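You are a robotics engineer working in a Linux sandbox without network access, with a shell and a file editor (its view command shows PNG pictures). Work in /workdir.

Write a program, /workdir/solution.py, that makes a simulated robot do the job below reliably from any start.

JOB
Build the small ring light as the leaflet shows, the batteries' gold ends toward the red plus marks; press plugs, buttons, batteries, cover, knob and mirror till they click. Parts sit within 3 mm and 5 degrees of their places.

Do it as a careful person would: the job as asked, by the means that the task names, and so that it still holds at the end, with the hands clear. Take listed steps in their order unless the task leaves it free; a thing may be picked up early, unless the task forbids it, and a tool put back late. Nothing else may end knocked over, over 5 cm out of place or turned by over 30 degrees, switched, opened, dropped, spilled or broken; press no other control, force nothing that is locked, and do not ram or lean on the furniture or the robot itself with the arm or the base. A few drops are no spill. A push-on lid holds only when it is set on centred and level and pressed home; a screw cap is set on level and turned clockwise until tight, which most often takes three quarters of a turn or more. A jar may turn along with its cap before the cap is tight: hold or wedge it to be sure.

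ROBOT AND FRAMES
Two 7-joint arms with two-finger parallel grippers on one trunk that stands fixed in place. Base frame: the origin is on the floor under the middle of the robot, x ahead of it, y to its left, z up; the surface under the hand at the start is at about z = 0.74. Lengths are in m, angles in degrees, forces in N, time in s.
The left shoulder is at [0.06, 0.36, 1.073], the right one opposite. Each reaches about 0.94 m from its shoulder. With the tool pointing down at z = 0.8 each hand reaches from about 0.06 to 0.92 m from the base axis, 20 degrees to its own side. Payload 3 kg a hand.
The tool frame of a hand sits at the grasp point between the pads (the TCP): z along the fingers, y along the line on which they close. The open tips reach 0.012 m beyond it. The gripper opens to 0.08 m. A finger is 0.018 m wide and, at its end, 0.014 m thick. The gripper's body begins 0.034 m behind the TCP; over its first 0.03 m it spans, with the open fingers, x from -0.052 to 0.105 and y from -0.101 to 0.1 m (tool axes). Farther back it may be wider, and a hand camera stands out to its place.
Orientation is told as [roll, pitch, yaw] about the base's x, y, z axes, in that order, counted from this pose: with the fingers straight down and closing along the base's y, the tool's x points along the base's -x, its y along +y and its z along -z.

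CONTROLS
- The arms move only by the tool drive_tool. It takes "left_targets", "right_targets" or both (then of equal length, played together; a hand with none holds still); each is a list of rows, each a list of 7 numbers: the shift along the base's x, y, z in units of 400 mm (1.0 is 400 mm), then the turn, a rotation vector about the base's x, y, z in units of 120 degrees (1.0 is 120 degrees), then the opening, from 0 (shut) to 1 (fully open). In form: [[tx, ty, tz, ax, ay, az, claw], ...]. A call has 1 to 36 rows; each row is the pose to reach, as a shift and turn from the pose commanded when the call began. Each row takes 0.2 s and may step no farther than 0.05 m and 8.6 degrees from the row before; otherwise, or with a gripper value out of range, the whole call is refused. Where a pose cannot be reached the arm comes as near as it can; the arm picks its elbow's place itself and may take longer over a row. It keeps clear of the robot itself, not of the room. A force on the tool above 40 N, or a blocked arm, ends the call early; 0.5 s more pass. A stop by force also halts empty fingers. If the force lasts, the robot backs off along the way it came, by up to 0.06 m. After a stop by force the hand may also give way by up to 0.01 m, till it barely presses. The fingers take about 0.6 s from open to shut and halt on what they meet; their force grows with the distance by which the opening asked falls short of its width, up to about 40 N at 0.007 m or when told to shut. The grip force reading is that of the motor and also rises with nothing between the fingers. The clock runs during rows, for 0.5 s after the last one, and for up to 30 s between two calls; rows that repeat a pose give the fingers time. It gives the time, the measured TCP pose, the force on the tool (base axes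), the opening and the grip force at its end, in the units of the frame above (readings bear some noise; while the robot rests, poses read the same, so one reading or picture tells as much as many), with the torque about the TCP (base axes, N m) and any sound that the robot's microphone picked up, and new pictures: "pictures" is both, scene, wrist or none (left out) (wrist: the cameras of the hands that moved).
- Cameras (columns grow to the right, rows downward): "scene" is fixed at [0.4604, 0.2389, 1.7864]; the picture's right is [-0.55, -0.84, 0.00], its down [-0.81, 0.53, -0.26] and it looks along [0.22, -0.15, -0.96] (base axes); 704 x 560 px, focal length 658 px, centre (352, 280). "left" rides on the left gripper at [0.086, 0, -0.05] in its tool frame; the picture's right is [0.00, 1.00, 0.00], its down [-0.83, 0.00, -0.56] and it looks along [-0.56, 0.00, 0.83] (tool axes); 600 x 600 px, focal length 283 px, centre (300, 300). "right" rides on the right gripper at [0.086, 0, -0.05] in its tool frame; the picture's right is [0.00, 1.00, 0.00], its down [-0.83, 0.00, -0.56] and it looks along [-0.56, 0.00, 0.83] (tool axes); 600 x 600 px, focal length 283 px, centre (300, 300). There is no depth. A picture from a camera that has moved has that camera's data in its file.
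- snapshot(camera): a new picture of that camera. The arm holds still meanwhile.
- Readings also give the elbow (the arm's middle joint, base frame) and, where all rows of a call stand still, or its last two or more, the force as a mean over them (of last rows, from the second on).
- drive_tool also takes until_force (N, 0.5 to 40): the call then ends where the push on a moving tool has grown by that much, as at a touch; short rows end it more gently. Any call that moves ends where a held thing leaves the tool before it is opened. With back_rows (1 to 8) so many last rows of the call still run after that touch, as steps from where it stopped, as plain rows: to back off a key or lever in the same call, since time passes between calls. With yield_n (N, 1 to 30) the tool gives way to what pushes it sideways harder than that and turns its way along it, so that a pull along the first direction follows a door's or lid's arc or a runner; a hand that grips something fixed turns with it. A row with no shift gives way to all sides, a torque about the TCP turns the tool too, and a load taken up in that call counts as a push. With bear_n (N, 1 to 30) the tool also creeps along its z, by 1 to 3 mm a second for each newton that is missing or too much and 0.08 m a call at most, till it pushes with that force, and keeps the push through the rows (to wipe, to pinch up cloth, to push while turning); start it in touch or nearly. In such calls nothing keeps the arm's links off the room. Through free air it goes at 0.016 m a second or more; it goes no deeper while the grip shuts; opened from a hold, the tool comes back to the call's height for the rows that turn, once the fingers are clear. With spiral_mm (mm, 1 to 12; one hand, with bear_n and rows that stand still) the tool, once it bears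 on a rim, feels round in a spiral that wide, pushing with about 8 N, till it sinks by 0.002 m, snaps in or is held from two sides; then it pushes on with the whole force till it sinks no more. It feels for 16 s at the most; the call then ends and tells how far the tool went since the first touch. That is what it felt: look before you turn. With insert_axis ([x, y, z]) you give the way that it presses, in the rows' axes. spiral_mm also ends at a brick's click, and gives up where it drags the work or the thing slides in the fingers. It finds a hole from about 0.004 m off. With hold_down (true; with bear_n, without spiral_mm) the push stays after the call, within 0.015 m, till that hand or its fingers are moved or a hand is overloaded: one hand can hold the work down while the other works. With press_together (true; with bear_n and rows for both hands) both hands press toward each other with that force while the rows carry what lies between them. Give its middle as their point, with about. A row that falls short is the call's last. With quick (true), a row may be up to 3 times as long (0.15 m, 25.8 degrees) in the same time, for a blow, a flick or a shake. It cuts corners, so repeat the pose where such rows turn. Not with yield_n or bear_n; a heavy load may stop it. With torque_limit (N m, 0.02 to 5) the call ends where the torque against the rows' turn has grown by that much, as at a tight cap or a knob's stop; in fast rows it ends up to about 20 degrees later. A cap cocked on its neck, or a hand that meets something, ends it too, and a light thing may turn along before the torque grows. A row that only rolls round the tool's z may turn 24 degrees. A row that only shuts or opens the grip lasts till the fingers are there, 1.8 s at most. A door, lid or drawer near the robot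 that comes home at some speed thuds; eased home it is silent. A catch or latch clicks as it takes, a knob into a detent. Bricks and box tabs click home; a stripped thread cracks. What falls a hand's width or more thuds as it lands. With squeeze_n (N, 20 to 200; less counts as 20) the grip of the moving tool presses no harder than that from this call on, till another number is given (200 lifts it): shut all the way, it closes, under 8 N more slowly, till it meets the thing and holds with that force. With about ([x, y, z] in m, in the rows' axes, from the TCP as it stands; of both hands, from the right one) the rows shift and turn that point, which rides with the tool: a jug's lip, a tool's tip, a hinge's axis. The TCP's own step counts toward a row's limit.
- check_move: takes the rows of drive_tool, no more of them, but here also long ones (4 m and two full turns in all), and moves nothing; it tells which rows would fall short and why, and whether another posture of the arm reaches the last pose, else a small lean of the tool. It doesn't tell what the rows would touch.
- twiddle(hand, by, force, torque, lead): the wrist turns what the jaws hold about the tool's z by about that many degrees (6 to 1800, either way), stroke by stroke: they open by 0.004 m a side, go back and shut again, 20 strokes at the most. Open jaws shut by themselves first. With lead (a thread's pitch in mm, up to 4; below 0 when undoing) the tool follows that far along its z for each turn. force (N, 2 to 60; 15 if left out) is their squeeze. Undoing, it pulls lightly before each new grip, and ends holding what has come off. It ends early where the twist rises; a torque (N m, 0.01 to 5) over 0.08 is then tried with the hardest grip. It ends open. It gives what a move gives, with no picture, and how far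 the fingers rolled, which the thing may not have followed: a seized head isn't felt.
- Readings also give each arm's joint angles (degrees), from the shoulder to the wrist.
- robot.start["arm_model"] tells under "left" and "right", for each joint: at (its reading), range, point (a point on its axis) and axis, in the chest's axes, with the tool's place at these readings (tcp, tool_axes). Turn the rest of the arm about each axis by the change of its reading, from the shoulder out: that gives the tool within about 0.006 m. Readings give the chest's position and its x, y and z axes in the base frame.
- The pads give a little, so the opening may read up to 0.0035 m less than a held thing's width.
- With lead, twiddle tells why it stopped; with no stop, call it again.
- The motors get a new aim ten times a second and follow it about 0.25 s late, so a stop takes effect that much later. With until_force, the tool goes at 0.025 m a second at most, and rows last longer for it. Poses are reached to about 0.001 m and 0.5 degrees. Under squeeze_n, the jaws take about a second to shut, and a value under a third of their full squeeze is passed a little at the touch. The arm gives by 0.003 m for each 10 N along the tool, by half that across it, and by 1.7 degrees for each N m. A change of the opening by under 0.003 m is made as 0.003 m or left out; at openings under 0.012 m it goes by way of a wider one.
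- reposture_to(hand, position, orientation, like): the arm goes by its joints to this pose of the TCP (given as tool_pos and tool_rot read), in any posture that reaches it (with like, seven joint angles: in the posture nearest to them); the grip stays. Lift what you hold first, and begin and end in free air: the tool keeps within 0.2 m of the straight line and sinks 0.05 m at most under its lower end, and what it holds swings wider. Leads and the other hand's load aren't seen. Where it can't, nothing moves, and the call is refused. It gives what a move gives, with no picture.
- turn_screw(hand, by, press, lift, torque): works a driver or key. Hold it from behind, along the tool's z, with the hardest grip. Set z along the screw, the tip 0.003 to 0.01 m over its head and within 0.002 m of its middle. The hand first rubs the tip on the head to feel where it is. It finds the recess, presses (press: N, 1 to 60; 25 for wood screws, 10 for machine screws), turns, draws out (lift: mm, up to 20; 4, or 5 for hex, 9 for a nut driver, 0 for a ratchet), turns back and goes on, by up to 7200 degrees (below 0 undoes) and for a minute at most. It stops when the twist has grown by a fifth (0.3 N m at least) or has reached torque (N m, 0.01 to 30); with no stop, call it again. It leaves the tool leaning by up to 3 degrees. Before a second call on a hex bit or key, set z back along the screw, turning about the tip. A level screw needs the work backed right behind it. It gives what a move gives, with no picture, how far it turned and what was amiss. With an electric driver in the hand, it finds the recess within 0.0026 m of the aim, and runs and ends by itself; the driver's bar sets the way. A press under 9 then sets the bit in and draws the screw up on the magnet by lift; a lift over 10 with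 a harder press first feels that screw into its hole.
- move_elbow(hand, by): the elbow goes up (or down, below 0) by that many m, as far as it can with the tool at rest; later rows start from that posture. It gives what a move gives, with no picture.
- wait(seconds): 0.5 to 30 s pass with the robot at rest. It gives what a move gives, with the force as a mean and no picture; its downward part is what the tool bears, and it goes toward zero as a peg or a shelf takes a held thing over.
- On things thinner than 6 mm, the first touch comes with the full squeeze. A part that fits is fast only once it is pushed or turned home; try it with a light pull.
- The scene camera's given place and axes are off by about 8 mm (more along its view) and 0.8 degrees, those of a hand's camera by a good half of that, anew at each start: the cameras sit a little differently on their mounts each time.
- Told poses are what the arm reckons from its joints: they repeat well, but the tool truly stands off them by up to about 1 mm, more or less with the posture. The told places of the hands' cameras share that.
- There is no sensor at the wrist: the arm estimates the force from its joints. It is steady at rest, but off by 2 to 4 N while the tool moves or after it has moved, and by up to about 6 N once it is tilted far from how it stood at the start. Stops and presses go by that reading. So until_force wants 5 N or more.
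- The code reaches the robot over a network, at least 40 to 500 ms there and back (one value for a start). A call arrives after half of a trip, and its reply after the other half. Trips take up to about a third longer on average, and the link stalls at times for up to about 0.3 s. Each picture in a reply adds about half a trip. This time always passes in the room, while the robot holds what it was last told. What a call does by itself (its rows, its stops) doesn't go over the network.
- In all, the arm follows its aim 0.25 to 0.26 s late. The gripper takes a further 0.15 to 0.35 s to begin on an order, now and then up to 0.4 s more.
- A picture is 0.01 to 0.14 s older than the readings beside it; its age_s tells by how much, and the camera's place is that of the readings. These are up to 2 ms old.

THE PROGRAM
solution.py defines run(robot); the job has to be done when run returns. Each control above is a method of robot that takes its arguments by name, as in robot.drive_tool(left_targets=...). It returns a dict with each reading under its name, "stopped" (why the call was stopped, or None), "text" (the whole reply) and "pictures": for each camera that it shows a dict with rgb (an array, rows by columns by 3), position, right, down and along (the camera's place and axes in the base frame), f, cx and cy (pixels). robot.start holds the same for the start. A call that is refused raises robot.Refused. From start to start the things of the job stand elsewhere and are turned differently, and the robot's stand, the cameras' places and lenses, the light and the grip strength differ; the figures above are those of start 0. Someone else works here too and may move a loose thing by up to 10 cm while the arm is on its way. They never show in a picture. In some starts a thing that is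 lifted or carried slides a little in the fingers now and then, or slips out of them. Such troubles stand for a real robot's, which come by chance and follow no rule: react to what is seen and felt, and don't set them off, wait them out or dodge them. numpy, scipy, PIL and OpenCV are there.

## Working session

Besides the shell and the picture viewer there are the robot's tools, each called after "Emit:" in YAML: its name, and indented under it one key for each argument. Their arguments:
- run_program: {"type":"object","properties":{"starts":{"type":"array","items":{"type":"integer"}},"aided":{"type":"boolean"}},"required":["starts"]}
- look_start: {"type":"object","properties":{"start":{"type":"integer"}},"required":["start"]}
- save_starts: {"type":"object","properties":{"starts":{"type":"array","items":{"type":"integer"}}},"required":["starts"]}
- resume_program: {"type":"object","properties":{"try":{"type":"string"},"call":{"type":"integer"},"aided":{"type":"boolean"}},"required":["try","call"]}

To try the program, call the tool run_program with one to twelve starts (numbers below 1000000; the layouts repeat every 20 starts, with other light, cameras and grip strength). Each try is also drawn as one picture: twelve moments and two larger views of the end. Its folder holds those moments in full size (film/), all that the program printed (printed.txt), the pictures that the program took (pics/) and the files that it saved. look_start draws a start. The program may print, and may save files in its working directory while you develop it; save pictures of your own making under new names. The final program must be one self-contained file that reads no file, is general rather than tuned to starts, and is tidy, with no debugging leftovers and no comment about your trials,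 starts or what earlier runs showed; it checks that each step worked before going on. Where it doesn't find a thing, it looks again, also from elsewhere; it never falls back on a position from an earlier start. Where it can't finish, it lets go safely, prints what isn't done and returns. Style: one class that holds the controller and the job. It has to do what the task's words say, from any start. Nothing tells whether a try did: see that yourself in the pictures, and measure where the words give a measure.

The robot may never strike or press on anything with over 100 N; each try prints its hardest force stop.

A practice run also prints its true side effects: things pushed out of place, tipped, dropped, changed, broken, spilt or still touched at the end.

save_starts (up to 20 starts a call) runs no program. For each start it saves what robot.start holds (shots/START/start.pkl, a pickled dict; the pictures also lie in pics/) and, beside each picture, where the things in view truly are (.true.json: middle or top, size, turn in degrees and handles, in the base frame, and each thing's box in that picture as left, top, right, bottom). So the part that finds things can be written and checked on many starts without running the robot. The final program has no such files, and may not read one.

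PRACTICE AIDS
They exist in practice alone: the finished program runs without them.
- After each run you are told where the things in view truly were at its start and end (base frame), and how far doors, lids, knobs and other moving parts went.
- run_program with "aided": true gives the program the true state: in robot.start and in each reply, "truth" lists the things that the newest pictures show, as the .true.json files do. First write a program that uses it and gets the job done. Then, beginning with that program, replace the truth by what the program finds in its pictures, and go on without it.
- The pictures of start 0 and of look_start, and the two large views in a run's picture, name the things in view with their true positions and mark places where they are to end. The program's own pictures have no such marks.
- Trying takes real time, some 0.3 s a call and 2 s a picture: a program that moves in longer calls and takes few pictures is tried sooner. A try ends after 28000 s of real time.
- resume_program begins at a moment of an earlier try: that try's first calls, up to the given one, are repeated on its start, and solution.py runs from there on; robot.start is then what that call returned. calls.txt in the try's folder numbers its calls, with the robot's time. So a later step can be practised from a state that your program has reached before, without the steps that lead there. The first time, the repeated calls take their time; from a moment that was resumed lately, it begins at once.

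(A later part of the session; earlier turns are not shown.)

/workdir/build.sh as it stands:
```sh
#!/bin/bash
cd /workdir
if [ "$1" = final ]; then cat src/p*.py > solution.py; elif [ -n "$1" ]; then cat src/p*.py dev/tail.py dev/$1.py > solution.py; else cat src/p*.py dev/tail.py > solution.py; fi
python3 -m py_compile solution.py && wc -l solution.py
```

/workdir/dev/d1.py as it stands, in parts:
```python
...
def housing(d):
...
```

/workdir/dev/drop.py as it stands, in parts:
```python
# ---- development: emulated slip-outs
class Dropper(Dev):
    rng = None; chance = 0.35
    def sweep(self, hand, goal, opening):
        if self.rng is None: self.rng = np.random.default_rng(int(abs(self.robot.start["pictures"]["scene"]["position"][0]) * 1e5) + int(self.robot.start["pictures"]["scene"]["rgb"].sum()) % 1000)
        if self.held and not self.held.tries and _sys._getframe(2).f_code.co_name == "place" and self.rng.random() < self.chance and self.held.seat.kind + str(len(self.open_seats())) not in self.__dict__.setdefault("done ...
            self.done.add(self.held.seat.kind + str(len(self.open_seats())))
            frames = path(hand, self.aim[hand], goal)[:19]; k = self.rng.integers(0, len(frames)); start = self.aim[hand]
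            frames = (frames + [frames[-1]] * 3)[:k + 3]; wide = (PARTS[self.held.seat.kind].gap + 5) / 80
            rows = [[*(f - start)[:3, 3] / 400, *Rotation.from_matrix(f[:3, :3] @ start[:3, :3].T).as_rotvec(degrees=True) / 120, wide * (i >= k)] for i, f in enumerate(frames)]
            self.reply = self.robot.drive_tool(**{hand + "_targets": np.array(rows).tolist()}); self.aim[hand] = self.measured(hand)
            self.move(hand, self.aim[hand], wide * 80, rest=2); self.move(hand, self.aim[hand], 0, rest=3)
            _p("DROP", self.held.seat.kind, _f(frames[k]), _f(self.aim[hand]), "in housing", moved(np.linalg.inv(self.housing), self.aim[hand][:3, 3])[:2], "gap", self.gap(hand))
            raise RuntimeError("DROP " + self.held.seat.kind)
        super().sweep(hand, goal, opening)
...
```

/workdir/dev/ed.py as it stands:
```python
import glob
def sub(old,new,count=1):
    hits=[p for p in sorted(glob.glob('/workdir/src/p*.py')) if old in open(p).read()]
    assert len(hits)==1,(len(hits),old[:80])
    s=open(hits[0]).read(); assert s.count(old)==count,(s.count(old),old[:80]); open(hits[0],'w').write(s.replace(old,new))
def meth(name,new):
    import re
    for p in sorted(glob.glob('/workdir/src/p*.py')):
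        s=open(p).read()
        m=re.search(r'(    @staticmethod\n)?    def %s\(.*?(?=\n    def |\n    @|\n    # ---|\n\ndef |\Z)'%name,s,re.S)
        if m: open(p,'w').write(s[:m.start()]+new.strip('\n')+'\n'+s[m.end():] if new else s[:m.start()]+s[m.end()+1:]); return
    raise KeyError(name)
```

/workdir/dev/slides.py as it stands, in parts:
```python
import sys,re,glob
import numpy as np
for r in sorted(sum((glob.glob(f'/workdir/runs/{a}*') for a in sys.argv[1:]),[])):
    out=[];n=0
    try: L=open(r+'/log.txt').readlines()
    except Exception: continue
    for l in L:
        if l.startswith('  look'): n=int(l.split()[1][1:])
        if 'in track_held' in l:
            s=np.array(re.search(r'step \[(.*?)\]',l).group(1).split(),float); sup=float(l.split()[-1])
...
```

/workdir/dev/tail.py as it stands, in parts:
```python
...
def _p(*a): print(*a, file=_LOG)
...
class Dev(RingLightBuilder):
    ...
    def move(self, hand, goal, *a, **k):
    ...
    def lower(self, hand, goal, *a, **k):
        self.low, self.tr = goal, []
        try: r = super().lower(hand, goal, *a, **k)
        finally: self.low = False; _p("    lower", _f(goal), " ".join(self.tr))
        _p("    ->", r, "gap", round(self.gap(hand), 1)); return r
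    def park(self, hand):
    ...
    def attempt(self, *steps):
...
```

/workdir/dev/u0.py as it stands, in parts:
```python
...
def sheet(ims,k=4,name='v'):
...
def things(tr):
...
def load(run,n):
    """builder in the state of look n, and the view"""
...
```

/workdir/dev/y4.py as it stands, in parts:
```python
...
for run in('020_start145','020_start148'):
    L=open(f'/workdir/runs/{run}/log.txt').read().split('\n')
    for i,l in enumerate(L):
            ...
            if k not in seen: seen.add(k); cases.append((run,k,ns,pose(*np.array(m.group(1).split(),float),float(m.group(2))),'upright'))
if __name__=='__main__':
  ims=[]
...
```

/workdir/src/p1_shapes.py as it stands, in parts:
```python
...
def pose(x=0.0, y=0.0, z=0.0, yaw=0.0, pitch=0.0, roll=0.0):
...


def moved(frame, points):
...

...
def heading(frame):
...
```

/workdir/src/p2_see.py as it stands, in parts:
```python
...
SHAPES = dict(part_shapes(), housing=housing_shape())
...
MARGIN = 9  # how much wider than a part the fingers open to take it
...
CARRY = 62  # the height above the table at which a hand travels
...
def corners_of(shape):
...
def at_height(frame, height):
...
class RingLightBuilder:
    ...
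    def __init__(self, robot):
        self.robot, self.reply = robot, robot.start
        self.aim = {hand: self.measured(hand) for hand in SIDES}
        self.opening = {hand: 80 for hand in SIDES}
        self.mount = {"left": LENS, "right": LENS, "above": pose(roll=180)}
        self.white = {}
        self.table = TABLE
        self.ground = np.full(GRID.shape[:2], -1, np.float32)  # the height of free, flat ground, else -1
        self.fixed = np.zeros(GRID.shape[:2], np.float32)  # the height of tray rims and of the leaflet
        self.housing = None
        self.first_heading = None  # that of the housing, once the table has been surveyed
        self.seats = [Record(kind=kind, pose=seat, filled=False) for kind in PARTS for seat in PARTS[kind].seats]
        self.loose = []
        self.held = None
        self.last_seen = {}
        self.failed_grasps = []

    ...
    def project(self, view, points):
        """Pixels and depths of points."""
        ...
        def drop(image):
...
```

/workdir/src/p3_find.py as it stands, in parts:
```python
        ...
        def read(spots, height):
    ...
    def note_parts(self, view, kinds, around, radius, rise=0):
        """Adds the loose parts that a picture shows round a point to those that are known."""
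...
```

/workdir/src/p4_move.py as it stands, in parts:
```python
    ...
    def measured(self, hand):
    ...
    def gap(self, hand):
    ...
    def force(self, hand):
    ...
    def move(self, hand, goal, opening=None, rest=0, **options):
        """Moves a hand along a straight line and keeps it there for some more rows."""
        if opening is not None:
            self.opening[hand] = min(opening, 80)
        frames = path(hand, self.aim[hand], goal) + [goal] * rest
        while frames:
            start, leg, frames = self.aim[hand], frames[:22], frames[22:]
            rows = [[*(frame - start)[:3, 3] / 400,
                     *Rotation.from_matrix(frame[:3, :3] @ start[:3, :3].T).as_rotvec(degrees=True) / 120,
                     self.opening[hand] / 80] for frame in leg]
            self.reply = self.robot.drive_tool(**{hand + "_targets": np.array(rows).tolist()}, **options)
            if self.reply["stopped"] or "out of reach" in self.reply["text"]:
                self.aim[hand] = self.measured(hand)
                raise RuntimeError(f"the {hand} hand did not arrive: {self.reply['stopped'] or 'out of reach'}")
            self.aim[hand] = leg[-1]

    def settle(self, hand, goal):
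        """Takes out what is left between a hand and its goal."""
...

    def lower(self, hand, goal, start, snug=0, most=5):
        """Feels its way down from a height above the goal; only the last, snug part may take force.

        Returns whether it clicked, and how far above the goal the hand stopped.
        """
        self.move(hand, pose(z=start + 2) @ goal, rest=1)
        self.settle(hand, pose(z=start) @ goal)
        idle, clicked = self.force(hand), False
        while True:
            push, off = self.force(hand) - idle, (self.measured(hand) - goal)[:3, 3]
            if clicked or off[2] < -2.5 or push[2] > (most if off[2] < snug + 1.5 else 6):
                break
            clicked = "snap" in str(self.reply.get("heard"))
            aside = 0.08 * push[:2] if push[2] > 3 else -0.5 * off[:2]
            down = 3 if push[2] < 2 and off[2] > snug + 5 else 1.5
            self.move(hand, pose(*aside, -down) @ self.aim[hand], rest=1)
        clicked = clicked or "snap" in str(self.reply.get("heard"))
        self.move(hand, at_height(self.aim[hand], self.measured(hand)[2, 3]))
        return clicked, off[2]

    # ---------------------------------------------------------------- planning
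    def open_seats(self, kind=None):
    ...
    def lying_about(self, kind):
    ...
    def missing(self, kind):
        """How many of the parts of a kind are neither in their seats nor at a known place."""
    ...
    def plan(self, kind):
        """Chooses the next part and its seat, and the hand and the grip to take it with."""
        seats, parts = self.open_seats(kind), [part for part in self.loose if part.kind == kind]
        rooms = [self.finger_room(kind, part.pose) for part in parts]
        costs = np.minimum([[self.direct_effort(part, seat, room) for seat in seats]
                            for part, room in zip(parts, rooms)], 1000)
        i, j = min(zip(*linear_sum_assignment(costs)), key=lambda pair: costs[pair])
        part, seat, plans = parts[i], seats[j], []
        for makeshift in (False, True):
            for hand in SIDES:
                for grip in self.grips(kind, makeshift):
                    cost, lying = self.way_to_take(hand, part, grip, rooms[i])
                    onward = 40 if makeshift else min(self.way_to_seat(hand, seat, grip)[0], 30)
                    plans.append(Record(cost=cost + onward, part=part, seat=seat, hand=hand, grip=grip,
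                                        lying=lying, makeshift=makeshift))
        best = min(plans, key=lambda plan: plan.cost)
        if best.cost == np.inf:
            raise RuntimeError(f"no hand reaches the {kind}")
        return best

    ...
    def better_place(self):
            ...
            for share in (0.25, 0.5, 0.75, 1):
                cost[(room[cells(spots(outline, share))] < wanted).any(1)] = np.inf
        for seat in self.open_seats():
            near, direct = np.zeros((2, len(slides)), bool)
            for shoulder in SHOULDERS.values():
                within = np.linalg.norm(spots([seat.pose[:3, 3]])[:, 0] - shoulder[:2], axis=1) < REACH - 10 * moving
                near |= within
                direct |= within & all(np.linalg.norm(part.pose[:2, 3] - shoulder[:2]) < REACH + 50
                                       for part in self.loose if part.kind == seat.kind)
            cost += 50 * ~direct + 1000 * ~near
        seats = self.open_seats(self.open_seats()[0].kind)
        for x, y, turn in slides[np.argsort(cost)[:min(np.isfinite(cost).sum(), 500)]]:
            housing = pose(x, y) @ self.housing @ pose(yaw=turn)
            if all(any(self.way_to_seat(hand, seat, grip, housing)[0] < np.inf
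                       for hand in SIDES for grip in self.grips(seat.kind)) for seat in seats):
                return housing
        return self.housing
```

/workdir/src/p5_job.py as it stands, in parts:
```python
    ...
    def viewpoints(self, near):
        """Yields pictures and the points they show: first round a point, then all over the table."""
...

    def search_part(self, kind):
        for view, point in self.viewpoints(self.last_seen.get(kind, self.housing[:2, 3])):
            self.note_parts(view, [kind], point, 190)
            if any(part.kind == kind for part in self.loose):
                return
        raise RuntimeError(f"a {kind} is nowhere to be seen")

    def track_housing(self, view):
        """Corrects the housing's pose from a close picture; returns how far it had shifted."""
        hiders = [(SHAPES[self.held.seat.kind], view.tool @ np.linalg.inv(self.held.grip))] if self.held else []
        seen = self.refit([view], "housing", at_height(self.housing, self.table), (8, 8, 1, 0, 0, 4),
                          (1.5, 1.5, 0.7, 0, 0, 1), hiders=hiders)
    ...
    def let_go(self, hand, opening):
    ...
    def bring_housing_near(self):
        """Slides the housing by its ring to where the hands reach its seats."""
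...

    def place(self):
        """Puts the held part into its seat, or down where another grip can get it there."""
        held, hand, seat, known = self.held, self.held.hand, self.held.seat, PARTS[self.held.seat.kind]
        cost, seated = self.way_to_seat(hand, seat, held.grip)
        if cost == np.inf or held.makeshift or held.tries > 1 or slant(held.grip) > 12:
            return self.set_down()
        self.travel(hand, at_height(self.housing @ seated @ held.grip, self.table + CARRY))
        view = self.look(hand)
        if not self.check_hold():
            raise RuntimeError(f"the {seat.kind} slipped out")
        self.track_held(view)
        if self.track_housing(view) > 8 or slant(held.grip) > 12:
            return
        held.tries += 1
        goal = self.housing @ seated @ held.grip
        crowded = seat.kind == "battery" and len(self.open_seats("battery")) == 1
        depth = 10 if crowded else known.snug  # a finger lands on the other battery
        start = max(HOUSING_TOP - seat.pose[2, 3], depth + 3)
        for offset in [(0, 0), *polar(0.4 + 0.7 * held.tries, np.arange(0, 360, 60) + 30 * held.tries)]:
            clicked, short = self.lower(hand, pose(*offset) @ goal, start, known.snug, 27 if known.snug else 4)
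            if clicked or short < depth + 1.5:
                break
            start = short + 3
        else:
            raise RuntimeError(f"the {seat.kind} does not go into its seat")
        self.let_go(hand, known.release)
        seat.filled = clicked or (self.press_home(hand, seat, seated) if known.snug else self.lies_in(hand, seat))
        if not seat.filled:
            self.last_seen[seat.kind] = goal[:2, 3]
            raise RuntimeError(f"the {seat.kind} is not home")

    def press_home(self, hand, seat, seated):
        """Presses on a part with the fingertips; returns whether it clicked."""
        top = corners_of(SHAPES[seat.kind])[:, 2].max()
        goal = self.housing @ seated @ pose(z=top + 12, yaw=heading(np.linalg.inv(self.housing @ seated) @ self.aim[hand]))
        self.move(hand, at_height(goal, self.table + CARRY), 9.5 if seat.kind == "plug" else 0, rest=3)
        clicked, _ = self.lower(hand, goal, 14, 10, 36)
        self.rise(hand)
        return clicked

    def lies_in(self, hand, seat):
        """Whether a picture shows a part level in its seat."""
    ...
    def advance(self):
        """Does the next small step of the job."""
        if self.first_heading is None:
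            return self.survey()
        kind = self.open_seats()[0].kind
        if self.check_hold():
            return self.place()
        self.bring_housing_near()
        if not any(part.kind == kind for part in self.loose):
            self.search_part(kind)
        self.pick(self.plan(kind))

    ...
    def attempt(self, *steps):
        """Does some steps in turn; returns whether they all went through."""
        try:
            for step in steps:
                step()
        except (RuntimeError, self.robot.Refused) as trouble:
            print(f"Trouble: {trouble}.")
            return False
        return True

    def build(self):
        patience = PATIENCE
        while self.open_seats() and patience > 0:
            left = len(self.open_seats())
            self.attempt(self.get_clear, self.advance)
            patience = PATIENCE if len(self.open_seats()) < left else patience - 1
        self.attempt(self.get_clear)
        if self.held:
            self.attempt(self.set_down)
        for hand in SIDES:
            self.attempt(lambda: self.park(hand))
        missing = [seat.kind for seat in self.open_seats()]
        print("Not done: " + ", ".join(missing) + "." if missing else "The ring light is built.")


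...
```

```bash
cd /workdir; sed 's/ q=.*//' runs/019_start128/log.txt | grep -n "PLAN cover" -A22 | cut -c1-150 | head -50; python3 dev/slides.py 016 017 019 2>&1 | tail -40
```

```text
241:PLAN cover right cost 1.2 at [436.8 -296.6 758.3 y-6.0 s0.0] makeshift False cpu 0.0
242-    park left swivel 18 -> 12
243-  look v073 right [423.7 -341.1 802.4 y-5.7 s0.5] t=955.8 from pick
244-  look v074 right [437.0 -296.8 802.2 y-5.8 s0.3] t=959.1 from pick
245-    refit cover in track_part [435.0 -296.4 743.8 y173.8 s0.0] step [ 1.9  -0.04  0.35 -0.   -0.   -0.13] sup 0.96
246-    grasp off [-0.26 -0.2   0.59] gap 63.4 F [-1.8 -0.1  1.9] grip 28.9
247-TROUBLE the right hand did not arrive: stopped in row 5 (right hand): the held thing left the tool; the commanded pose is now the measured one adv
248-  look v075 right [417.2 -147.5 909.9 y30.5 s0.3] t=974.8 from look_at
249-    find cover [452.3 -179.1 743.3 y174.9 s0.0] 1.40
250:PLAN cover right cost 1.3 at [452.3 -179.1 758.1 y-5.1 s0.0] makeshift False cpu 0.0
251-  look v076 right [439.9 -224.2 802.6 y-5.2 s0.2] t=979.0 from pick
252-  look v077 right [451.9 -178.8 802.2 y-5.2 s0.2] t=982.2 from pick
253-    refit cover in track_part [449.5 -179.4 743.9 y174.6 s0.0] step [ 2.73  0.6   0.53 -0.   -0.   -0.25] sup 0.98
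254-    grasp off [ 0.18 -0.17 -0.47] gap 63.4 F [-2.2 -0.4 -0.1] grip 29.4
255-  look v078 right [479.6 48.5 801.9 y-3.7 s0.3] t=993.9 from place
256-    refit cover in track_held [479.8 48.5 787.3 y-3.8 s0.3] step [ 0.2  -0.05  0.19 -0.03  0.01 -0.12] sup 0.90
257-    refit housing in track_housing [590.7 40.0 739.9 y-4.0 s0.0] step [-0.73 -1.69 -0.17 -0.   -0.   -0.5 ] sup 0.87
258-    lower [478.8 47.9 773.6 y-3.9 s0.0] 11.3(-0.2,-0.2)F-1 10.4(-0.5,-0.4)F0 7.5(0.8,-0.1)F-0 4.7(0.3,0.4)F1 3.0(0.0,-0.3)F0 1.9(-0.1,0.2)F0 1.2(0
259-    -> (True, np.float64(-0.2611819768020496)) gap 63.4
260-    park right swivel 25 -> 11
261-END
016_start60 48:diffuser x-0.2 z-0.4 p0.0 s0.69 | 51:diffuser x-0.3 z-4.1 p0.1 s0.72
016_start61 17:board x0.1 z-0.9 p-4.2 s0.84 | 46:diffuser x-0.3 z-5.0 p0.3 s0.82
016_start63 67:mirror x0.5 z-3.9 p0.2 s0.9
016_start72 38:diffuser x0.0 z-6.1 p0.0 s0.9 | 53:button x0.9 z0.3 p-0.2 s0.6
017_start65 68:knob x-0.1 z0.1 p-0.1 s0.58
017_start69 62:button x0.2 z0.2 p-0.2 s0.56
017_start76 34:plug x-2.6 z-0.4 p0.0 s0.89
017_start77 45:diffuser x-1.3 z2.2 p-0.2 s0.6 | 46:diffuser x0.8 z-3.5 p0.1 s0.77
017_start79 38:diffuser x0.1 z-0.1 p0.0 s0.65
019_start101 46:diffuser x-0.7 z-0.2 p0.0 s0.67
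019_start112 25:board x0.4 z-0.2 p-4.0 s0.89 | 59:battery x0.1 z-2.4 p0.3 s0.92
019_start121 46:diffuser x-0.4 z-0.2 p0.5 s0.69
019_start125 68:knob x-0.3 z0.1 p-0.1 s0.61
019_start128 25:board x3.9 z-6.2 p-29.0 s0.87 | 50:diffuser x-0.1 z-4.2 p-0.7 s0.89
019_start131 60:button x-0.6 z-3.1 p-0.1 s1.0 | 63:battery x-0.3 z-3.1 p0.1 s0.97 | 72:knob x-0.1 z0.1 p-0.1 s0.67
019_start132 70:knob x0.1 z0.1 p-0.1 s0.65
019_start135 32:plug x-2.0 z-0.4 p0.1 s0.84
```

```bash
cd /workdir/dev; cat > e13.py <<'EOF'
from ed import *
meth('search_part','''
    def search_part(self, kind):
        """Looks for the missing parts of a kind, which may also lie on top of other things."""
        for view, point in self.viewpoints(self.last_seen.get(kind, self.housing[:2, 3])):
            for rise in (0, 14):
                self.note_parts(view, [kind], point, 190, rise)
            if not self.missing(kind):
                return
        if not self.lying_about(kind):
            raise RuntimeError(f"a {kind} is nowhere to be seen")
''')
sub('''        self.bring_housing_near()
        if not any(part.kind == kind for part in self.loose):
            self.search_part(kind)
''','''        if self.missing(kind):
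            self.search_part(kind)
        self.bring_housing_near()
''')
sub('''        seats, parts = self.open_seats(kind), [part for part in self.loose if part.kind == kind]
''','''        seats, parts = self.open_seats(kind), self.lying_about(kind)
''')
sub('''        i, j = min(zip(*linear_sum_assignment(costs)), key=lambda pair: costs[pair])
''','''        places = moved(self.housing, [seat.pose[:3, 3] for seat in seats])
        in_the_way = [np.linalg.norm(part.pose[:3, 3] - places, axis=1).min() < 90 for part in parts]
        i, j = min(zip(*linear_sum_assignment(costs)), key=lambda pair: (not in_the_way[pair[0]], costs[pair]))
''')
sub('''                                       for part in self.loose if part.kind == seat.kind)''','''                                       for part in self.lying_about(seat.kind))''')
# clicks
sub('''        self.held = None
        self.last_seen = {}''','''        self.held = None
        self.clicked = False
        self.last_seen = {}''')
sub('''            if self.reply["stopped"] or "out of reach"''','''            self.clicked |= "snap" in str(self.reply.get("heard"))
            if self.reply["stopped"] or "out of reach"''')
meth('lower','''
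    def lower(self, hand, goal, start, snug=0, most=5):
        """Feels its way down from a height above the goal; only the last, snug part may take force.

        It goes one step past a click. Returns how far above the goal the hand stopped.
        """
        self.move(hand, pose(z=start + 2) @ goal, rest=1)
        self.settle(hand, pose(z=start) @ goal)
        idle, home, self.clicked = self.force(hand), False, False
        while True:
            push, off = self.force(hand) - idle, (self.measured(hand) - goal)[:3, 3]
            if home or off[2] < -2.5 or push[2] > (most if off[2] < snug + 1.5 else 6):
                break
            home = self.clicked
            aside = 0.08 * push[:2] if push[2] > 3 else -0.5 * off[:2]
            down = 3 if push[2] < 2 and off[2] > snug + 5 else 1.5
            self.move(hand, pose(*aside, -down) @ self.aim[hand], rest=1)
        self.move(hand, at_height(self.aim[hand], self.measured(hand)[2, 3]))
        return off[2]
''')
sub('''            clicked, short = self.lower(hand, pose(*offset) @ goal, start, known.snug, 27 if known.snug else 4)
            if clicked or short''','''            short = self.lower(hand, pose(*offset) @ goal, start, known.snug, 27 if known.snug else 4)
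            if self.clicked or short''')
sub('''        seat.filled = clicked or (self.press_home(hand, seat, seated) if known.snug else self.lies_in(hand, seat))
''','''        if known.snug and not self.clicked:
            self.press_home(hand, seat, seated)
        seat.filled = self.clicked if known.snug else self.lies_in(hand, seat)
''')
meth('press_home','''
    def press_home(self, hand, seat, seated):
        """Presses on a part with the fingertips till it clicks."""
        top = self.housing @ seated @ pose(z=corners_of(SHAPES[seat.kind])[:, 2].max() + 12)
        goal = pose(*top[:3, 3], heading(self.aim[hand]))
        self.move(hand, at_height(goal, self.table + CARRY), 9.5 if seat.kind == "plug" else 0, rest=3)
        self.lower(hand, goal, 14, 10, 36)
        self.rise(hand)
''')
sub('held.tries > 1','held.tries > 2')
sub('''    def place(self):''','''    def set_down_here(self):
        """Lowers the held part onto whatever is below it and lets go."""
        hand, grip = self.held.hand, self.held.grip
        self.lower(hand, at_height(self.aim[hand], self.table + grip[2, 3]), CARRY - 20, most=3)
        self.let_go(hand, self.gap(hand) + MARGIN)

    def place(self):''')
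sub('''        self.attempt(self.get_clear)
        if self.held:
            self.attempt(self.set_down)
''','''        for way in (self.set_down, self.set_down_here):
            if self.attempt(self.get_clear) and self.held:
                self.attempt(way)
''')
sub('except (RuntimeError, self.robot.Refused) as trouble:','except (RuntimeError, ValueError, cv2.error, self.robot.Refused) as trouble:')
EOF
python3 e13.py; cd ..; python3 - <<'EOF'
s=open('dev/tail.py').read()
s=s.replace('_p("    ->", r, "gap"','_p("    ->", self.clicked, round(float(r), 1), "gap"')
open('dev/tail.py','w').write(s)
s=open('dev/drop.py').read()
s=s.replace('k = self.rng.integers(0, len(frames))','near = [i for i, f in enumerate(frames) if np.linalg.norm(f[:2, 3] - moved(self.housing, (-30, 0, 0))[:2]) < 125] or [len(frames) - 1]; k = self.rng.choice(near)').replace('chance = 0.35','chance = 0.2').replace('class Dropper','PATIENCE = 8\nclass Dropper')
open('dev/drop.py','w').write(s)
EOF
./build.sh drop
```

```text
1248 solution.py
```

Emit:
run_program:
  starts: [81,85,88,91,92,95,44,57]

```text
start 81: the program ran to its end; ended at 697 s after 465 calls; force stops 0; side effects: none; picture: runs/021_start81/film.png
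truly, at the start (base frame, m): ring light housing middle [0.608, 0.068, 0.753], turned 101.0 degrees; curved lamp board middle [0.655, 0.392, 0.757], turned -93.0 degrees; curved diffuser middle [0.694, -0.246, 0.75], turned -77.0 degrees; curved lamp board middle [0.597, 0.395, 0.757], turned -93.0 degrees; curved diffuser middle [0.638, -0.259, 0.75], turned -77.0 degrees; curved lamp board middle [0.539, 0.398, 0.757], turned -93.0 degrees; curved diffuser middle [0.581, -0.271, 0.75], turned -77.0 degrees; link plug middle [0.651, 0.262, 0.748], turned -93.0 degrees; lock button middle [0.668, -0.119, 0.749], turned -77.0 degrees; link plug middle [0.599, 0.265, 0.748], turned -93.0 degrees; lock button middle [0.614, -0.131, 0.749], turned -77.0 degrees; link plug middle [0.547, 0.267, 0.748], turned -93.0 degrees; lock button middle [0.561, -0.143, 0.749], turned -77.0 degrees; blue battery middle [0.465, 0.434, 0.755], turned -93.0 degrees; blue battery middle [0.461, 0.349, 0.755], turned -93.0 degrees; battery cover middle [0.523, -0.318, 0.749], turned -77.0 degrees
truly, at the end (base frame, m): ring light housing middle [0.605, 0.069, 0.753], turned 102.0 degrees; curved diffuser middle [0.612, 0.07, 0.754], turned -78.0 degrees; curved lamp board middle [0.542, 0.008, 0.75], turned 162.0 degrees; curved diffuser middle [0.542, 0.009, 0.754], turned 162.0 degrees; curved lamp board middle [0.612, 0.07, 0.75], turned -78.0 degrees; curved diffuser middle [0.524, 0.1, 0.754], turned 41.0 degrees; link plug middle [0.58, 0.122, 0.753], turned 84.0 degrees; lock button middle [0.495, 0.046, 0.766], turned -51.0 degrees; lock button middle [0.581, 0.057, 0.751], turned -28.0 degrees; link plug middle [0.603, 0.01, 0.753], turned -124.0 degrees; lock button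 middle [0.603, 0.01, 0.766], turned -65.0 degrees; blue battery middle [0.465, 0.434, 0.755], turned -93.0 degrees; blue battery middle [0.461, 0.349, 0.755], turned -93.0 degrees; battery cover middle [0.523, -0.318, 0.749], turned -77.0 degrees; dimmer knob middle [0.476, 0.271, 0.751], turned -93.0 degrees; small round mirror middle [0.5, -0.205, 0.749], turned -77.0 degrees
T: DROP board
T: DROP plug
T: DROP button
T: DROP button
T: the button was not where it had been
T: the button was not where it had been
T: the button was not where it had been
T: the button was not where it had been
T: the button was not where it had been
T: the button was not where it had been
Not done: button, battery, battery, mirror, knob, cover.

start 85: the program ran to its end; ended at 727 s after 550 calls; force stops 0; side effects: none; picture: runs/021_start85/film.png
truly, at the start (base frame, m): ring light housing middle [0.534, 0.06, 0.753], turned -85.0 degrees; curved lamp board middle [0.604, 0.36, 0.757], turned -88.0 degrees; curved diffuser middle [0.609, -0.343, 0.75], turned -96.0 degrees; curved lamp board middle [0.546, 0.358, 0.757], turned -88.0 degrees; curved diffuser middle [0.551, -0.336, 0.75], turned -96.0 degrees; curved lamp board middle [0.488, 0.356, 0.757], turned -88.0 degrees; curved diffuser middle [0.494, -0.33, 0.75], turned -96.0 degrees; link plug middle [0.611, 0.23, 0.748], turned -88.0 degrees; lock button middle [0.625, -0.214, 0.749], turned -96.0 degrees; link plug middle [0.559, 0.228, 0.748], turned -88.0 degrees; lock button middle [0.57, -0.208, 0.749], turned -96.0 degrees; link plug middle [0.507, 0.227, 0.748], turned -88.0 degrees; lock button middle [0.515, -0.202, 0.749], turned -96.0 degrees; blue battery middle [0.411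, 0.386, 0.755], turned -88.0 degrees; blue battery middle [0.414, 0.301, 0.755], turned -88.0 degrees; battery cover middle [0.423, -0.356, 0.749], turned -96.0 degrees
truly, at the end (base frame, m): ring light housing middle [0.533, 0.062, 0.753], turned -85.0 degrees; curved diffuser middle [0.603, 0.114, 0.754], turned -25.0 degrees; curved diffuser middle [0.61, 0.021, 0.754], turned -146.0 degrees; curved diffuser middle [0.525, 0.062, 0.754], turned 95.0 degrees; link plug middle [0.551, 0.006, 0.752], turned 175.0 degrees; lock button middle [0.551, 0.006, 0.766], turned -76.0 degrees; link plug middle [0.645, 0.071, 0.752], turned -67.0 degrees; lock button middle [0.542, 0.12, 0.766], turned -77.0 degrees; link plug middle [0.542, 0.12, 0.752], turned -128.0 degrees; lock button middle [0.645, 0.071, 0.766], turned -107.0 degrees; blue battery middle [0.459, 0.056, 0.757], turned -85.0 degrees; battery cover middle [0.468, 0.057, 0.764], turned -85.0 degrees; dimmer knob middle [0.424, 0.054, 0.757], turned -68.0 degrees; small round mirror middle [0.58, 0.066, 0.757], turned -76.0 degrees; left ring light part tray middle [0.512, 0.315, 0.746], turned -88.0 degrees; right ring light part tray middle [0.521, -0.291, 0.746], turned -96.0 degrees
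T: DROP board
T: DROP diffuser
The ring light is built.

start 88: the program ran to its end; ended at 784 s after 591 calls; force stops 0; side effects: none; picture: runs/021_start88/film.png
truly, at the start (base frame, m): ring light housing middle [0.548, 0.043, 0.753], turned -94.0 degrees; curved lamp board middle [0.605, 0.358, 0.757], turned -88.0 degrees; curved diffuser middle [0.621, -0.281, 0.75], turned -96.0 degrees; curved lamp board middle [0.547, 0.356, 0.757], turned -88.0 degrees; curved diffuser middle [0.563, -0.275, 0.75], turned -96.0 degrees; curved lamp board middle [0.489, 0.354, 0.757], turned -88.0 degrees; curved diffuser middle [0.506, -0.269, 0.75], turned -96.0 degrees; link plug middle [0.611, 0.228, 0.748], turned -88.0 degrees; lock button middle [0.636, -0.152, 0.749], turned -96.0 degrees; link plug middle [0.559, 0.226, 0.748], turned -88.0 degrees; lock button middle [0.581, -0.146, 0.749], turned -96.0 degrees; link plug middle [0.507, 0.224, 0.748], turned -88.0 degrees; lock button middle [0.527, -0.141, 0.749], turned -96.0 degrees; blue battery middle [0.411, 0.384, 0.755], turned -88.0 degrees; blue battery middle [0.414, 0.299, 0.755], turned -88.0 degrees; battery cover middle [0.435, -0.295, 0.749], turned -96.0 degrees
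truly, at the end (base frame, m): ring light housing middle [0.545, 0.045, 0.753], turned -94.0 degrees; curved diffuser middle [0.537, 0.045, 0.754], turned 86.0 degrees; curved diffuser middle [0.622, 0.086, 0.754], turned -34.0 degrees; curved diffuser middle [0.615, -0.007, 0.754], turned -154.0 degrees; link plug middle [0.562, 0.101, 0.752], turned -134.0 degrees; lock button middle [0.555, -0.013, 0.766], turned -85.0 degrees; link plug middle [0.657, 0.037, 0.752], turned -74.0 degrees; lock button middle [0.562, 0.101, 0.766], turned -55.0 degrees; link plug middle [0.555, -0.013, 0.752], turned 169.0 degrees; lock button middle [0.657, 0.037, 0.766], turned -100.0 degrees; blue battery middle [0.471, 0.05, 0.757], turned -94.0 degrees; battery cover middle [0.48, 0.049, 0.764], turned -94.0 degrees; dimmer knob middle [0.436, 0.052, 0.757], turned -77.0 degrees; small round mirror middle [0.591, 0.041, 0.757], turned -99.0 degrees; left ring light part tray middle [0.513, 0.313, 0.746], turned -88.0 degrees; right ring light part tray middle [0.533, -0.23, 0.746], turned -96.0 degrees
T: DROP plug
T: the right hand did not arrive: stopped in row 1 (right hand): the forc
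T: the diffuser does not go into its seat
The ring light is built.

start 91: the program ran to its end; ended at 660 s after 403 calls; force stops 0; side effects: none; picture: runs/021_start91/film.png
truly, at the start (base frame, m): ring light housing middle [0.525, -0.019, 0.753], turned -79.0 degrees; curved lamp board middle [0.628, 0.291, 0.757], turned -94.0 degrees; curved diffuser middle [0.637, -0.348, 0.75], turned -93.0 degrees; curved lamp board middle [0.57, 0.295, 0.757], turned -94.0 degrees; curved diffuser middle [0.579, -0.345, 0.75], turned -93.0 degrees; curved lamp board middle [0.512, 0.299, 0.757], turned -94.0 degrees; curved diffuser middle [0.521, -0.342, 0.75], turned -93.0 degrees; link plug middle [0.62, 0.161, 0.748], turned -94.0 degrees; lock button middle [0.645, -0.218, 0.749], turned -93.0 degrees; link plug middle [0.568, 0.165, 0.748], turned -94.0 degrees; lock button middle [0.59, -0.216, 0.749], turned -93.0 degrees; link plug middle [0.516, 0.168, 0.748], turned -94.0 degrees; lock button middle [0.535, -0.213, 0.749], turned -93.0 degrees; blue battery middle [0.438, 0.337, 0.755], turned -94.0 degrees; blue battery middle [0.432, 0.252, 0.755], turned -94.0 degrees; battery cover middle [0.452, -0.372, 0.749], turned -93.0 degrees
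truly, at the end (base frame, m): ring light housing middle [0.523, -0.019, 0.753], turned -79.0 degrees; curved lamp board middle [0.603, -0.051, 0.75], turned -139.0 degrees; curved diffuser middle [0.515, -0.02, 0.754], turned 101.0 degrees; curved lamp board middle [0.514, -0.02, 0.75], turned 101.0 degrees; curved diffuser middle [0.586, 0.041, 0.754], turned -19.0 degrees; curved lamp board middle [0.585, 0.042, 0.75], turned -19.0 degrees; curved diffuser middle [0.603, -0.051, 0.754], turned -139.0 degrees; link plug middle [0.547, -0.072, 0.752], turned 173.0 degrees; lock button middle [0.536, 0.009, 0.75], turned -69.0 degrees; lock button middle [0.547, -0.072, 0.766], turned -67.0 degrees; link plug middle [0.525, 0.04, 0.752], turned -114.0 degrees; lock button middle [0.633, 0.003, 0.766], turned -67.0 degrees; blue battery middle [0.438, 0.337, 0.755], turned -94.0 degrees; blue battery middle [0.432, 0.252, 0.755], turned -94.0 degrees; battery cover middle [0.452, -0.372, 0.749], turned -93.0 degrees; dimmer knob middle [0.446, 0.173, 0.751], turned -94.0 degrees
T: DROP button
T: the left hand did not arrive: stopped in row 2 (left hand): the force 
T: the left hand did not arrive: stopped in row 2 (left hand): the force 
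T: the left hand did not arrive: stopped in row 2 (left hand): the force 
T: the left hand did not arrive: stopped in row 2 (left hand): the force 
T: the right hand did not arrive: stopped in row 1 (right hand): the forc
T: the button was not where it had been
Not done: button, battery, battery, mirror, knob, cover.

start 92: the program ran to its end; ended at 701 s after 362 calls; force stops 0; side effects: none; picture: runs/021_start92/film.png
truly, at the start (base frame, m): ring light housing middle [0.523, 0.06, 0.753], turned -90.0 degrees; curved lamp board middle [0.61, 0.359, 0.757], turned -92.0 degrees; curved diffuser middle [0.639, -0.233, 0.75], turned -77.0 degrees; curved lamp board middle [0.552, 0.361, 0.757], turned -92.0 degrees; curved diffuser middle [0.583, -0.246, 0.75], turned -77.0 degrees; curved lamp board middle [0.494, 0.363, 0.757], turned -92.0 degrees; curved diffuser middle [0.526, -0.259, 0.75], turned -77.0 degrees; link plug middle [0.607, 0.229, 0.748], turned -92.0 degrees; lock button middle [0.613, -0.106, 0.749], turned -77.0 degrees; link plug middle [0.555, 0.231, 0.748], turned -92.0 degrees; lock button middle [0.559, -0.118, 0.749], turned -77.0 degrees; link plug middle [0.503, 0.233, 0.748], turned -92.0 degrees; lock button middle [0.505, -0.13, 0.749], turned -77.0 degrees; blue battery middle [0.419, 0.399, 0.755], turned -92.0 degrees; blue battery middle [0.416, 0.314, 0.755], turned -92.0 degrees; battery cover middle [0.468, -0.305, 0.749], turned -77.0 degrees
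truly, at the end (base frame, m): ring light housing middle [0.521, 0.061, 0.753], turned -90.0 degrees; curved diffuser middle [0.538, -0.002, 0.767], turned 56.0 degrees; curved lamp board middle [0.513, 0.061, 0.75], turned 90.0 degrees; curved diffuser middle [0.594, 0.014, 0.754], turned -150.0 degrees; curved lamp board middle [0.595, 0.107, 0.75], turned -30.0 degrees; curved diffuser middle [0.595, 0.108, 0.754], turned -30.0 degrees; lock button middle [0.613, -0.106, 0.749], turned -77.0 degrees; link plug middle [0.634, 0.06, 0.752], turned -76.0 degrees; lock button middle [0.559, -0.118, 0.749], turned -77.0 degrees; link plug middle [0.535, 0.118, 0.752], turned -137.0 degrees; lock button middle [0.505, -0.13, 0.749], turned -77.0 degrees; blue battery middle [0.419, 0.399, 0.755], turned -92.0 degrees; blue battery middle [0.416, 0.314, 0.755], turned -92.0 degrees; battery cover middle [0.468, -0.305, 0.749], turned -77.0 degrees; dimmer knob middle [0.432, 0.235, 0.751], turned -92.0 degrees; small round mirror middle [0.445, -0.193, 0.749], turned -77.0 degrees
T: DROP board
T: the plug was not where it had been
T: DROP diffuser
T: the diffuser was not where it had been
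T: the diffuser was not where it had been
T: the diffuser was not where it had been
T: the diffuser was not where it had been
T: the diffuser was not where it had been
T: the diffuser was not where it had been
Not done: diffuser, button, button, button, battery, battery, mirror, knob, cover.

start 95: the program ran to its end; ended at 791 s after 562 calls; force stops 0; side effects: none; picture: runs/021_start95/film.png
truly, at the start (base frame, m): ring light housing middle [0.584, 0.001, 0.753], turned -89.0 degrees; curved lamp board middle [0.674, 0.367, 0.757], turned -82.0 degrees; curved diffuser middle [0.685, -0.301, 0.75], turned -93.0 degrees; curved lamp board middle [0.616, 0.359, 0.757], turned -82.0 degrees; curved diffuser middle [0.627, -0.298, 0.75], turned -93.0 degrees; curved lamp board middle [0.559, 0.352, 0.757], turned -82.0 degrees; curved diffuser middle [0.569, -0.296, 0.75], turned -93.0 degrees; link plug middle [0.693, 0.238, 0.748], turned -82.0 degrees; lock button middle [0.693, -0.172, 0.749], turned -93.0 degrees; link plug middle [0.641, 0.231, 0.748], turned -82.0 degrees; lock button middle [0.638, -0.169, 0.749], turned -93.0 degrees; link plug middle [0.59, 0.225, 0.748], turned -82.0 degrees; lock button middle [0.583, -0.166, 0.749], turned -93.0 degrees; blue battery middle [0.479, 0.374, 0.755], turned -82.0 degrees; blue battery middle [0.49, 0.29, 0.755], turned -82.0 degrees; battery cover middle [0.5, -0.325, 0.749], turned -93.0 degrees
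truly, at the end (base frame, m): ring light housing middle [0.6, -0.01, 0.753], turned -90.0 degrees; curved diffuser middle [0.673, 0.036, 0.754], turned -30.0 degrees; curved diffuser middle [0.592, -0.01, 0.754], turned 90.0 degrees; curved diffuser middle [0.674, -0.056, 0.754], turned -149.0 degrees; lock button middle [0.712, -0.01, 0.766], turned -77.0 degrees; link plug middle [0.613, 0.047, 0.753], turned -127.0 degrees; lock button middle [0.613, -0.068, 0.766], turned -78.0 degrees; link plug middle [0.613, -0.068, 0.753], turned 173.0 degrees; lock button middle [0.613, 0.047, 0.766], turned -77.0 degrees; blue battery middle [0.543, -0.011, 0.757], turned -89.0 degrees; blue battery middle [0.525, -0.011, 0.757], turned -90.0 degrees; battery cover middle [0.5, -0.325, 0.749], turned -93.0 degrees; dimmer knob middle [0.49, -0.035, 0.756], turned -12.0 degrees; small round mirror middle [0.646, -0.01, 0.757], turned -77.0 degrees; left ring light part tray middle [0.587, 0.313, 0.746], turned -82.0 degrees; right ring light part tray middle [0.594, -0.255, 0.746], turned -93.0 degrees
T: the pictures of the housing do not agree
T: DROP knob
T: the knob was not where it had been
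T: the knob was not where it had been
T: the knob was not where it had been
T: the knob was not where it had been
T: the knob was not where it had been
T: the knob was not where it had been
Not done: knob, cover.

start 44: the program ran to its end; ended at 770 s after 438 calls; force stops 0; side effects: none; picture: runs/021_start44/film.png
truly, at the start (base frame, m): ring light housing middle [0.652, 0.096, 0.753], turned 82.0 degrees; curved lamp board middle [0.716, 0.451, 0.757], turned -79.0 degrees; curved diffuser middle [0.748, -0.232, 0.75], turned -85.0 degrees; curved lamp board middle [0.66, 0.44, 0.757], turned -79.0 degrees; curved diffuser middle [0.69, -0.237, 0.75], turned -85.0 degrees; curved lamp board middle [0.603, 0.428, 0.757], turned -79.0 degrees; curved diffuser middle [0.633, -0.243, 0.75], turned -85.0 degrees; link plug middle [0.744, 0.324, 0.748], turned -79.0 degrees; lock button middle [0.738, -0.102, 0.749], turned -85.0 degrees; link plug middle [0.693, 0.314, 0.748], turned -79.0 degrees; lock button middle [0.683, -0.107, 0.749], turned -85.0 degrees; link plug middle [0.642, 0.304, 0.748], turned -79.0 degrees; lock button middle [0.628, -0.112, 0.749], turned -85.0 degrees; blue battery middle [0.522, 0.446, 0.755], turned -79.0 degrees; blue battery middle [0.538, 0.362, 0.755], turned -79.0 degrees; battery cover middle [0.569, -0.282, 0.749], turned -85.0 degrees
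truly, at the end (base frame, m): ring light housing middle [0.651, 0.099, 0.753], turned 82.0 degrees; curved lamp board middle [0.659, 0.097, 0.75], turned -98.0 degrees; curved diffuser middle [0.666, 0.07, 0.759], turned -101.0 degrees; curved lamp board middle [0.572, 0.062, 0.75], turned 142.0 degrees; curved diffuser middle [0.572, 0.063, 0.754], turned 142.0 degrees; curved lamp board middle [0.585, 0.155, 0.75], turned 22.0 degrees; curved diffuser middle [0.585, 0.155, 0.754], turned 22.0 degrees; link plug middle [0.54, 0.115, 0.752], turned -86.0 degrees; lock button middle [0.738, -0.102, 0.749], turned -85.0 degrees; link plug middle [0.646, 0.157, 0.753], turned 71.0 degrees; lock button middle [0.683, -0.107, 0.749], turned -85.0 degrees; link plug middle [0.63, 0.044, 0.752], turned -146.0 degrees; lock button middle [0.628, -0.112, 0.749], turned -85.0 degrees; blue battery middle [0.522, 0.446, 0.755], turned -79.0 degrees; blue battery middle [0.538, 0.362, 0.755], turned -79.0 degrees; battery cover middle [0.569, -0.282, 0.749], turned -85.0 degrees
T: DROP plug
T: DROP diffuser
T: DROP diffuser
T: the diffuser was not where it had been
T: the diffuser was not where it had been
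T: the diffuser was not where it had been
T: the diffuser was not where it had been
T: the diffuser was not where it had been
T: the diffuser was not where it had been
Not done: diffuser, button, button, button, battery, battery, mirror, knob, cover.

start 57: the program ran to its end; ended at 317 s after 167 calls; force stops 0; side effects: none; picture: runs/021_start57/film.png
truly, at the start (base frame, m): ring light housing middle [0.671, 0.112, 0.753], turned -82.0 degrees; curved lamp board middle [0.78, 0.42, 0.757], turned -92.0 degrees; curved diffuser middle [0.747, -0.224, 0.75], turned -91.0 degrees; curved lamp board middle [0.722, 0.421, 0.757], turned -92.0 degrees; curved diffuser middle [0.689, -0.223, 0.75], turned -91.0 degrees; curved lamp board middle [0.664, 0.423, 0.757], turned -92.0 degrees; curved diffuser middle [0.631, -0.223, 0.75], turned -91.0 degrees; link plug middle [0.778, 0.29, 0.748], turned -92.0 degrees; lock button middle [0.75, -0.094, 0.749], turned -91.0 degrees; link plug middle [0.726, 0.291, 0.748], turned -92.0 degrees; lock button middle [0.695, -0.093, 0.749], turned -91.0 degrees; link plug middle [0.674, 0.293, 0.748], turned -92.0 degrees; lock button middle [0.64, -0.093, 0.749], turned -91.0 degrees; blue battery middle [0.589, 0.458, 0.755], turned -92.0 degrees; blue battery middle [0.587, 0.373, 0.755], turned -92.0 degrees; battery cover middle [0.563, -0.255, 0.749], turned -91.0 degrees
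truly, at the end (base frame, m): ring light housing middle [0.67, 0.113, 0.753], turned -82.0 degrees; curved lamp board middle [0.662, 0.112, 0.75], turned 98.0 degrees; curved diffuser middle [0.747, -0.224, 0.75], turned -91.0 degrees; curved lamp board middle [0.737, 0.169, 0.75], turned -23.0 degrees; curved diffuser middle [0.689, -0.223, 0.75], turned -91.0 degrees; curved lamp board middle [0.75, 0.077, 0.75], turned -142.0 degrees; curved diffuser middle [0.631, -0.223, 0.75], turned -91.0 degrees; link plug middle [0.778, 0.29, 0.748], turned -92.0 degrees; lock button middle [0.75, -0.094, 0.749], turned -91.0 degrees; link plug middle [0.699, 0.305, 0.748], turned -87.0 degrees; lock button middle [0.695, -0.093, 0.749], turned -91.0 degrees; link plug middle [0.78, 0.151, 0.756], turned 87.0 degrees; lock button middle [0.64, -0.093, 0.749], turned -91.0 degrees; blue battery middle [0.589, 0.458, 0.755], turned -92.0 degrees; blue battery middle [0.587, 0.373, 0.755], turned -92.0 degrees; battery cover middle [0.563, -0.255, 0.749], turned -91.0 degrees
T: DROP plug
T: the plug was not where it had been
T: the plug was not where it had been
T: the plug was not where it had been
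T: the plug was not where it had been
T: the plug was not where it had been
T: the plug was not where it had been
Not done: plug, plug, plug, diffuser, diffuser, diffuser, button, button, button, battery, battery, mirror, knob, cover.
```

```bash
cd /workdir/dev; export OMP_NUM_THREADS=1 OPENBLAS_NUM_THREADS=1; cat > z2.py <<'EOF'
from u0 import *
import re
def crop(b,v,c,mm,label,size=330):
    uv,d=b.project(v,np.array(c,float)); h=v.f/d*mm; k=size/2/h
    im=cv2.warpAffine((255*(v.rgb[...,::-1]/255.)**.7).astype(np.uint8),np.array([[k,0,size/2-uv[0]*k],[0,k,size/2-uv[1]*k]]),(size,size),flags=cv2.INTER_CUBIC)[::-1,::-1].copy()
    cv2.putText(im,label,(5,20),0,.6,(0,255,255),2); return im
if __name__=='__main__':
  ims=[]
  for s,c in [(81,(581,57,751)),(91,(536,9,750)),(92,(538,-2,767)),(95,(490,-35,756)),(44,(666,70,759)),(57,(780,151,756))]:
    run=f'021_start{s}'; L=open(f'/workdir/runs/{run}/log.txt').read().split('\n')
    i=max(i for i,l in enumerate(L) if l.startswith('DROP')); print(s,L[i][:120])
    for l in L[i+2:i+12]: print('   ',re.sub(r' q=.*','',l)[:130])
    ns=[int(x.split()[1][1:]) for x in L[i:] if x.startswith('  look') and 'from pick' in x][:2]
    for n in ns: ims.append(crop(*load(run,n),c,75 if s in(92,44) else 35,f'{s} {n}'))
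  sheet(ims)
EOF
python3 z2.py
```

```text
81 DROP button [579.9 59.1 802.1 y-32.2 s0.0] [580.5 122.2 802.2 y-18.0 s0.2] in housing [-32.39 -57.23] gap 0.0
      look v068 left [539.0 140.7 909.3 y-24.7 s0.2] t=588.0 from look_at
      look v069 left [538.0 106.0 909.6 y20.0 s0.3] t=592.0 from look_at
      look v070 left [577.7 131.3 849.6 y-69.8 s0.3] t=597.4 from look_at
        find button [580.8 55.1 743.7 y-0.0 s0.0] 1.48
    PLAN button left cost 44.1 at [580.8 55.1 759.0 y-30.0 s0.0] makeshift False cpu 0.1
      look v071 left [596.1 93.9 802.2 y-30.3 s0.4] t=600.8 from pick
      look v072 left [581.3 54.7 802.0 y-30.3 s0.4] t=602.9 from pick
        refit button in track_part [581.0 55.9 744.0 y-0.0 s0.0] step [ 0.25  0.83  0.32 -0.   -0.   -0.  ] sup 0.24
    TROUBLE the button was not where it had been advance>pick>track_part
      look v073 left [542.0 78.2 909.9 y-30.8 s0.3] t=605.9 from look_at
91 DROP button [525.5 40.7 802.0 y40.9 s0.0] [525.4 40.4 802.7 y40.6 s0.4] in housing [-33.12  56.87] gap 0.0
        park right swivel 38 -> 12
      look v056 left [487.6 66.2 909.9 y-34.3 s0.4] t=584.3 from look_at
        find button [539.8 10.6 743.6 y0.0 s0.0] 1.70
    PLAN button left cost 32.2 at [539.8 10.6 758.9 y-30.0 s0.0] makeshift False cpu 0.1
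      look v057 left [554.1 49.7 801.7 y-29.9 s0.5] t=587.6 from pick
      look v058 left [540.1 10.7 801.5 y-29.9 s0.5] t=590.2 from pick
        refit button in track_part [536.4 12.9 748.1 y0.0 s0.0] step [-3.45  2.36  4.57  0.   -0.    0.  ] sup 0.55
        grasp off [ 0.78 -0.14  9.05] gap 30.1 F [2.2 1.2 0.5] grip 0.0
    TROUBLE the left hand did not arrive: stopped in row 2 (left hand): the force on the tool changed by as much as was asked; the com
    PLAN button left cost 50.4 at [536.4 12.9 763.4 y-60.0 s0.0] makeshift False cpu 0.1
92 DROP diffuser [534.4 -1.1 802.1 y53.2 s0.0] [527.9 11.7 802.5 y60.5 s0.2] in housing [-39.44 -49.06] gap 0.0
        park right swivel 111 -> 11
      look v055 left [491.0 38.8 910.1 y-37.1 s0.3] t=562.9 from look_at
        find diffuser [542.2 4.5 743.6 y138.9 s0.0] 1.38
    PLAN diffuser right cost 40.7 at [527.0 -43.3 762.1 y93.9 s0.0] makeshift True cpu 0.0
        park left swivel 23 -> 8
      look v056 right [474.1 -46.2 801.7 y93.9 s0.3] t=572.6 from pick
      look v057 right [526.9 -43.5 802.2 y93.9 s0.3] t=575.5 from pick
        refit diffuser in track_part [535.0 11.4 753.6 y139.3 s6.2] step [ 9.85 -0.47  9.97  0.    6.22  0.36] sup 0.28
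    TROUBLE the diffuser was not where it had been advance>pick>track_part
        park right swivel 38 -> 13
95 DROP knob [490.7 -10.4 802.4 y0.6 s0.0] [491.3 -11.4 802.0 y0.3 s0.5] in housing [-155.4   -1. ] gap 0.0
        park left swivel 18 -> 12
      look v078 right [455.6 -39.7 910.4 y38.7 s0.2] t=752.4 from look_at
        find knob [491.6 -33.3 744.0 y-0.0 s0.0] 1.45
    PLAN knob right cost 14.7 at [491.6 -33.3 761.0 y60.0 s0.0] makeshift False cpu 0.1
      look v079 right [444.3 -10.7 802.7 y59.9 s0.4] t=755.9 from pick
      look v080 right [491.7 -33.1 802.6 y59.9 s0.2] t=758.0 from pick
        refit knob in track_part [489.4 -34.0 748.4 y-0.0 s0.0] step [-2.22 -0.74  4.44  0.    0.    0.  ] sup 0.44
    TROUBLE the knob was not where it had been advance>pick>track_part
      look v081 right [454.9 -60.8 910.5 y37.1 s0.2] t=761.2 from look_at
        find knob [491.8 -33.0 744.0 y-0.0 s0.0] 1.53
44 DROP diffuser [680.6 55.3 802.1 y83.5 s0.0] [669.8 96.2 801.7 y82.0 s0.0] in housing [-65.22  -0.04] gap 0.0
        park right swivel 17 -> 8
      look v052 left [627.9 114.0 910.8 y-23.4 s0.4] t=462.2 from look_at
      look v053 left [628.0 78.6 910.2 y21.7 s0.3] t=467.0 from look_at
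      look v054 left [667.1 105.5 850.8 y-68.3 s0.3] t=473.6 from look_at
      look v055 left [553.1 384.0 980.6 y2.8 s0.3] t=479.8 from look_at
      look v056 left [561.2 134.6 980.9 y-24.2 s0.5] t=485.5 from look_at
        park left swivel 12 -> 12
      look v057 right [556.4 -216.2 980.3 y16.2 s0.2] t=493.3 from look_at
        park right swivel 1 -> 14
      look v058 left [526.3 386.4 890.0 y3.4 s0.3] t=501.8 from look_at
57 DROP plug [782.4 127.5 802.0 y7.7 s0.0] [782.4 127.1 801.8 y7.6 s0.4] in housing [65.9  -0.43] gap 0.0
      look v029 left [738.3 142.0 910.1 y-17.8 s0.4] t=249.6 from look_at
        find plug [699.4 305.1 743.7 y0.0 s0.0] 1.88 [783.9 149.9 743.6 y0.0 s0.0] 1.47
    PLAN plug left cost 0.3 at [724.7 291.2 759.1 y-0.0 s0.0] makeshift False cpu 0.3
      look v030 left [716.5 336.8 801.9 y-0.1 s0.2] t=253.9 from pick
      look v031 left [724.7 291.7 801.9 y-0.1 s0.3] t=256.7 from pick
        refit plug in track_part [724.4 290.0 743.6 y-0.0 s0.0] step [-0.3  -1.18  0.    0.   -0.    0.  ] sup 0.07
    TROUBLE the plug was not where it had been advance>pick>track_part
      look v032 left [678.7 296.1 910.4 y-5.9 s0.4] t=260.5 from look_at
        find plug [785.2 145.1 743.7 y-0.0 s0.0] 1.41
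    PLAN plug left cost 72.3 at [785.2 145.1 759.2 y-45.0 s0.0] makeshift False cpu 0.2
```

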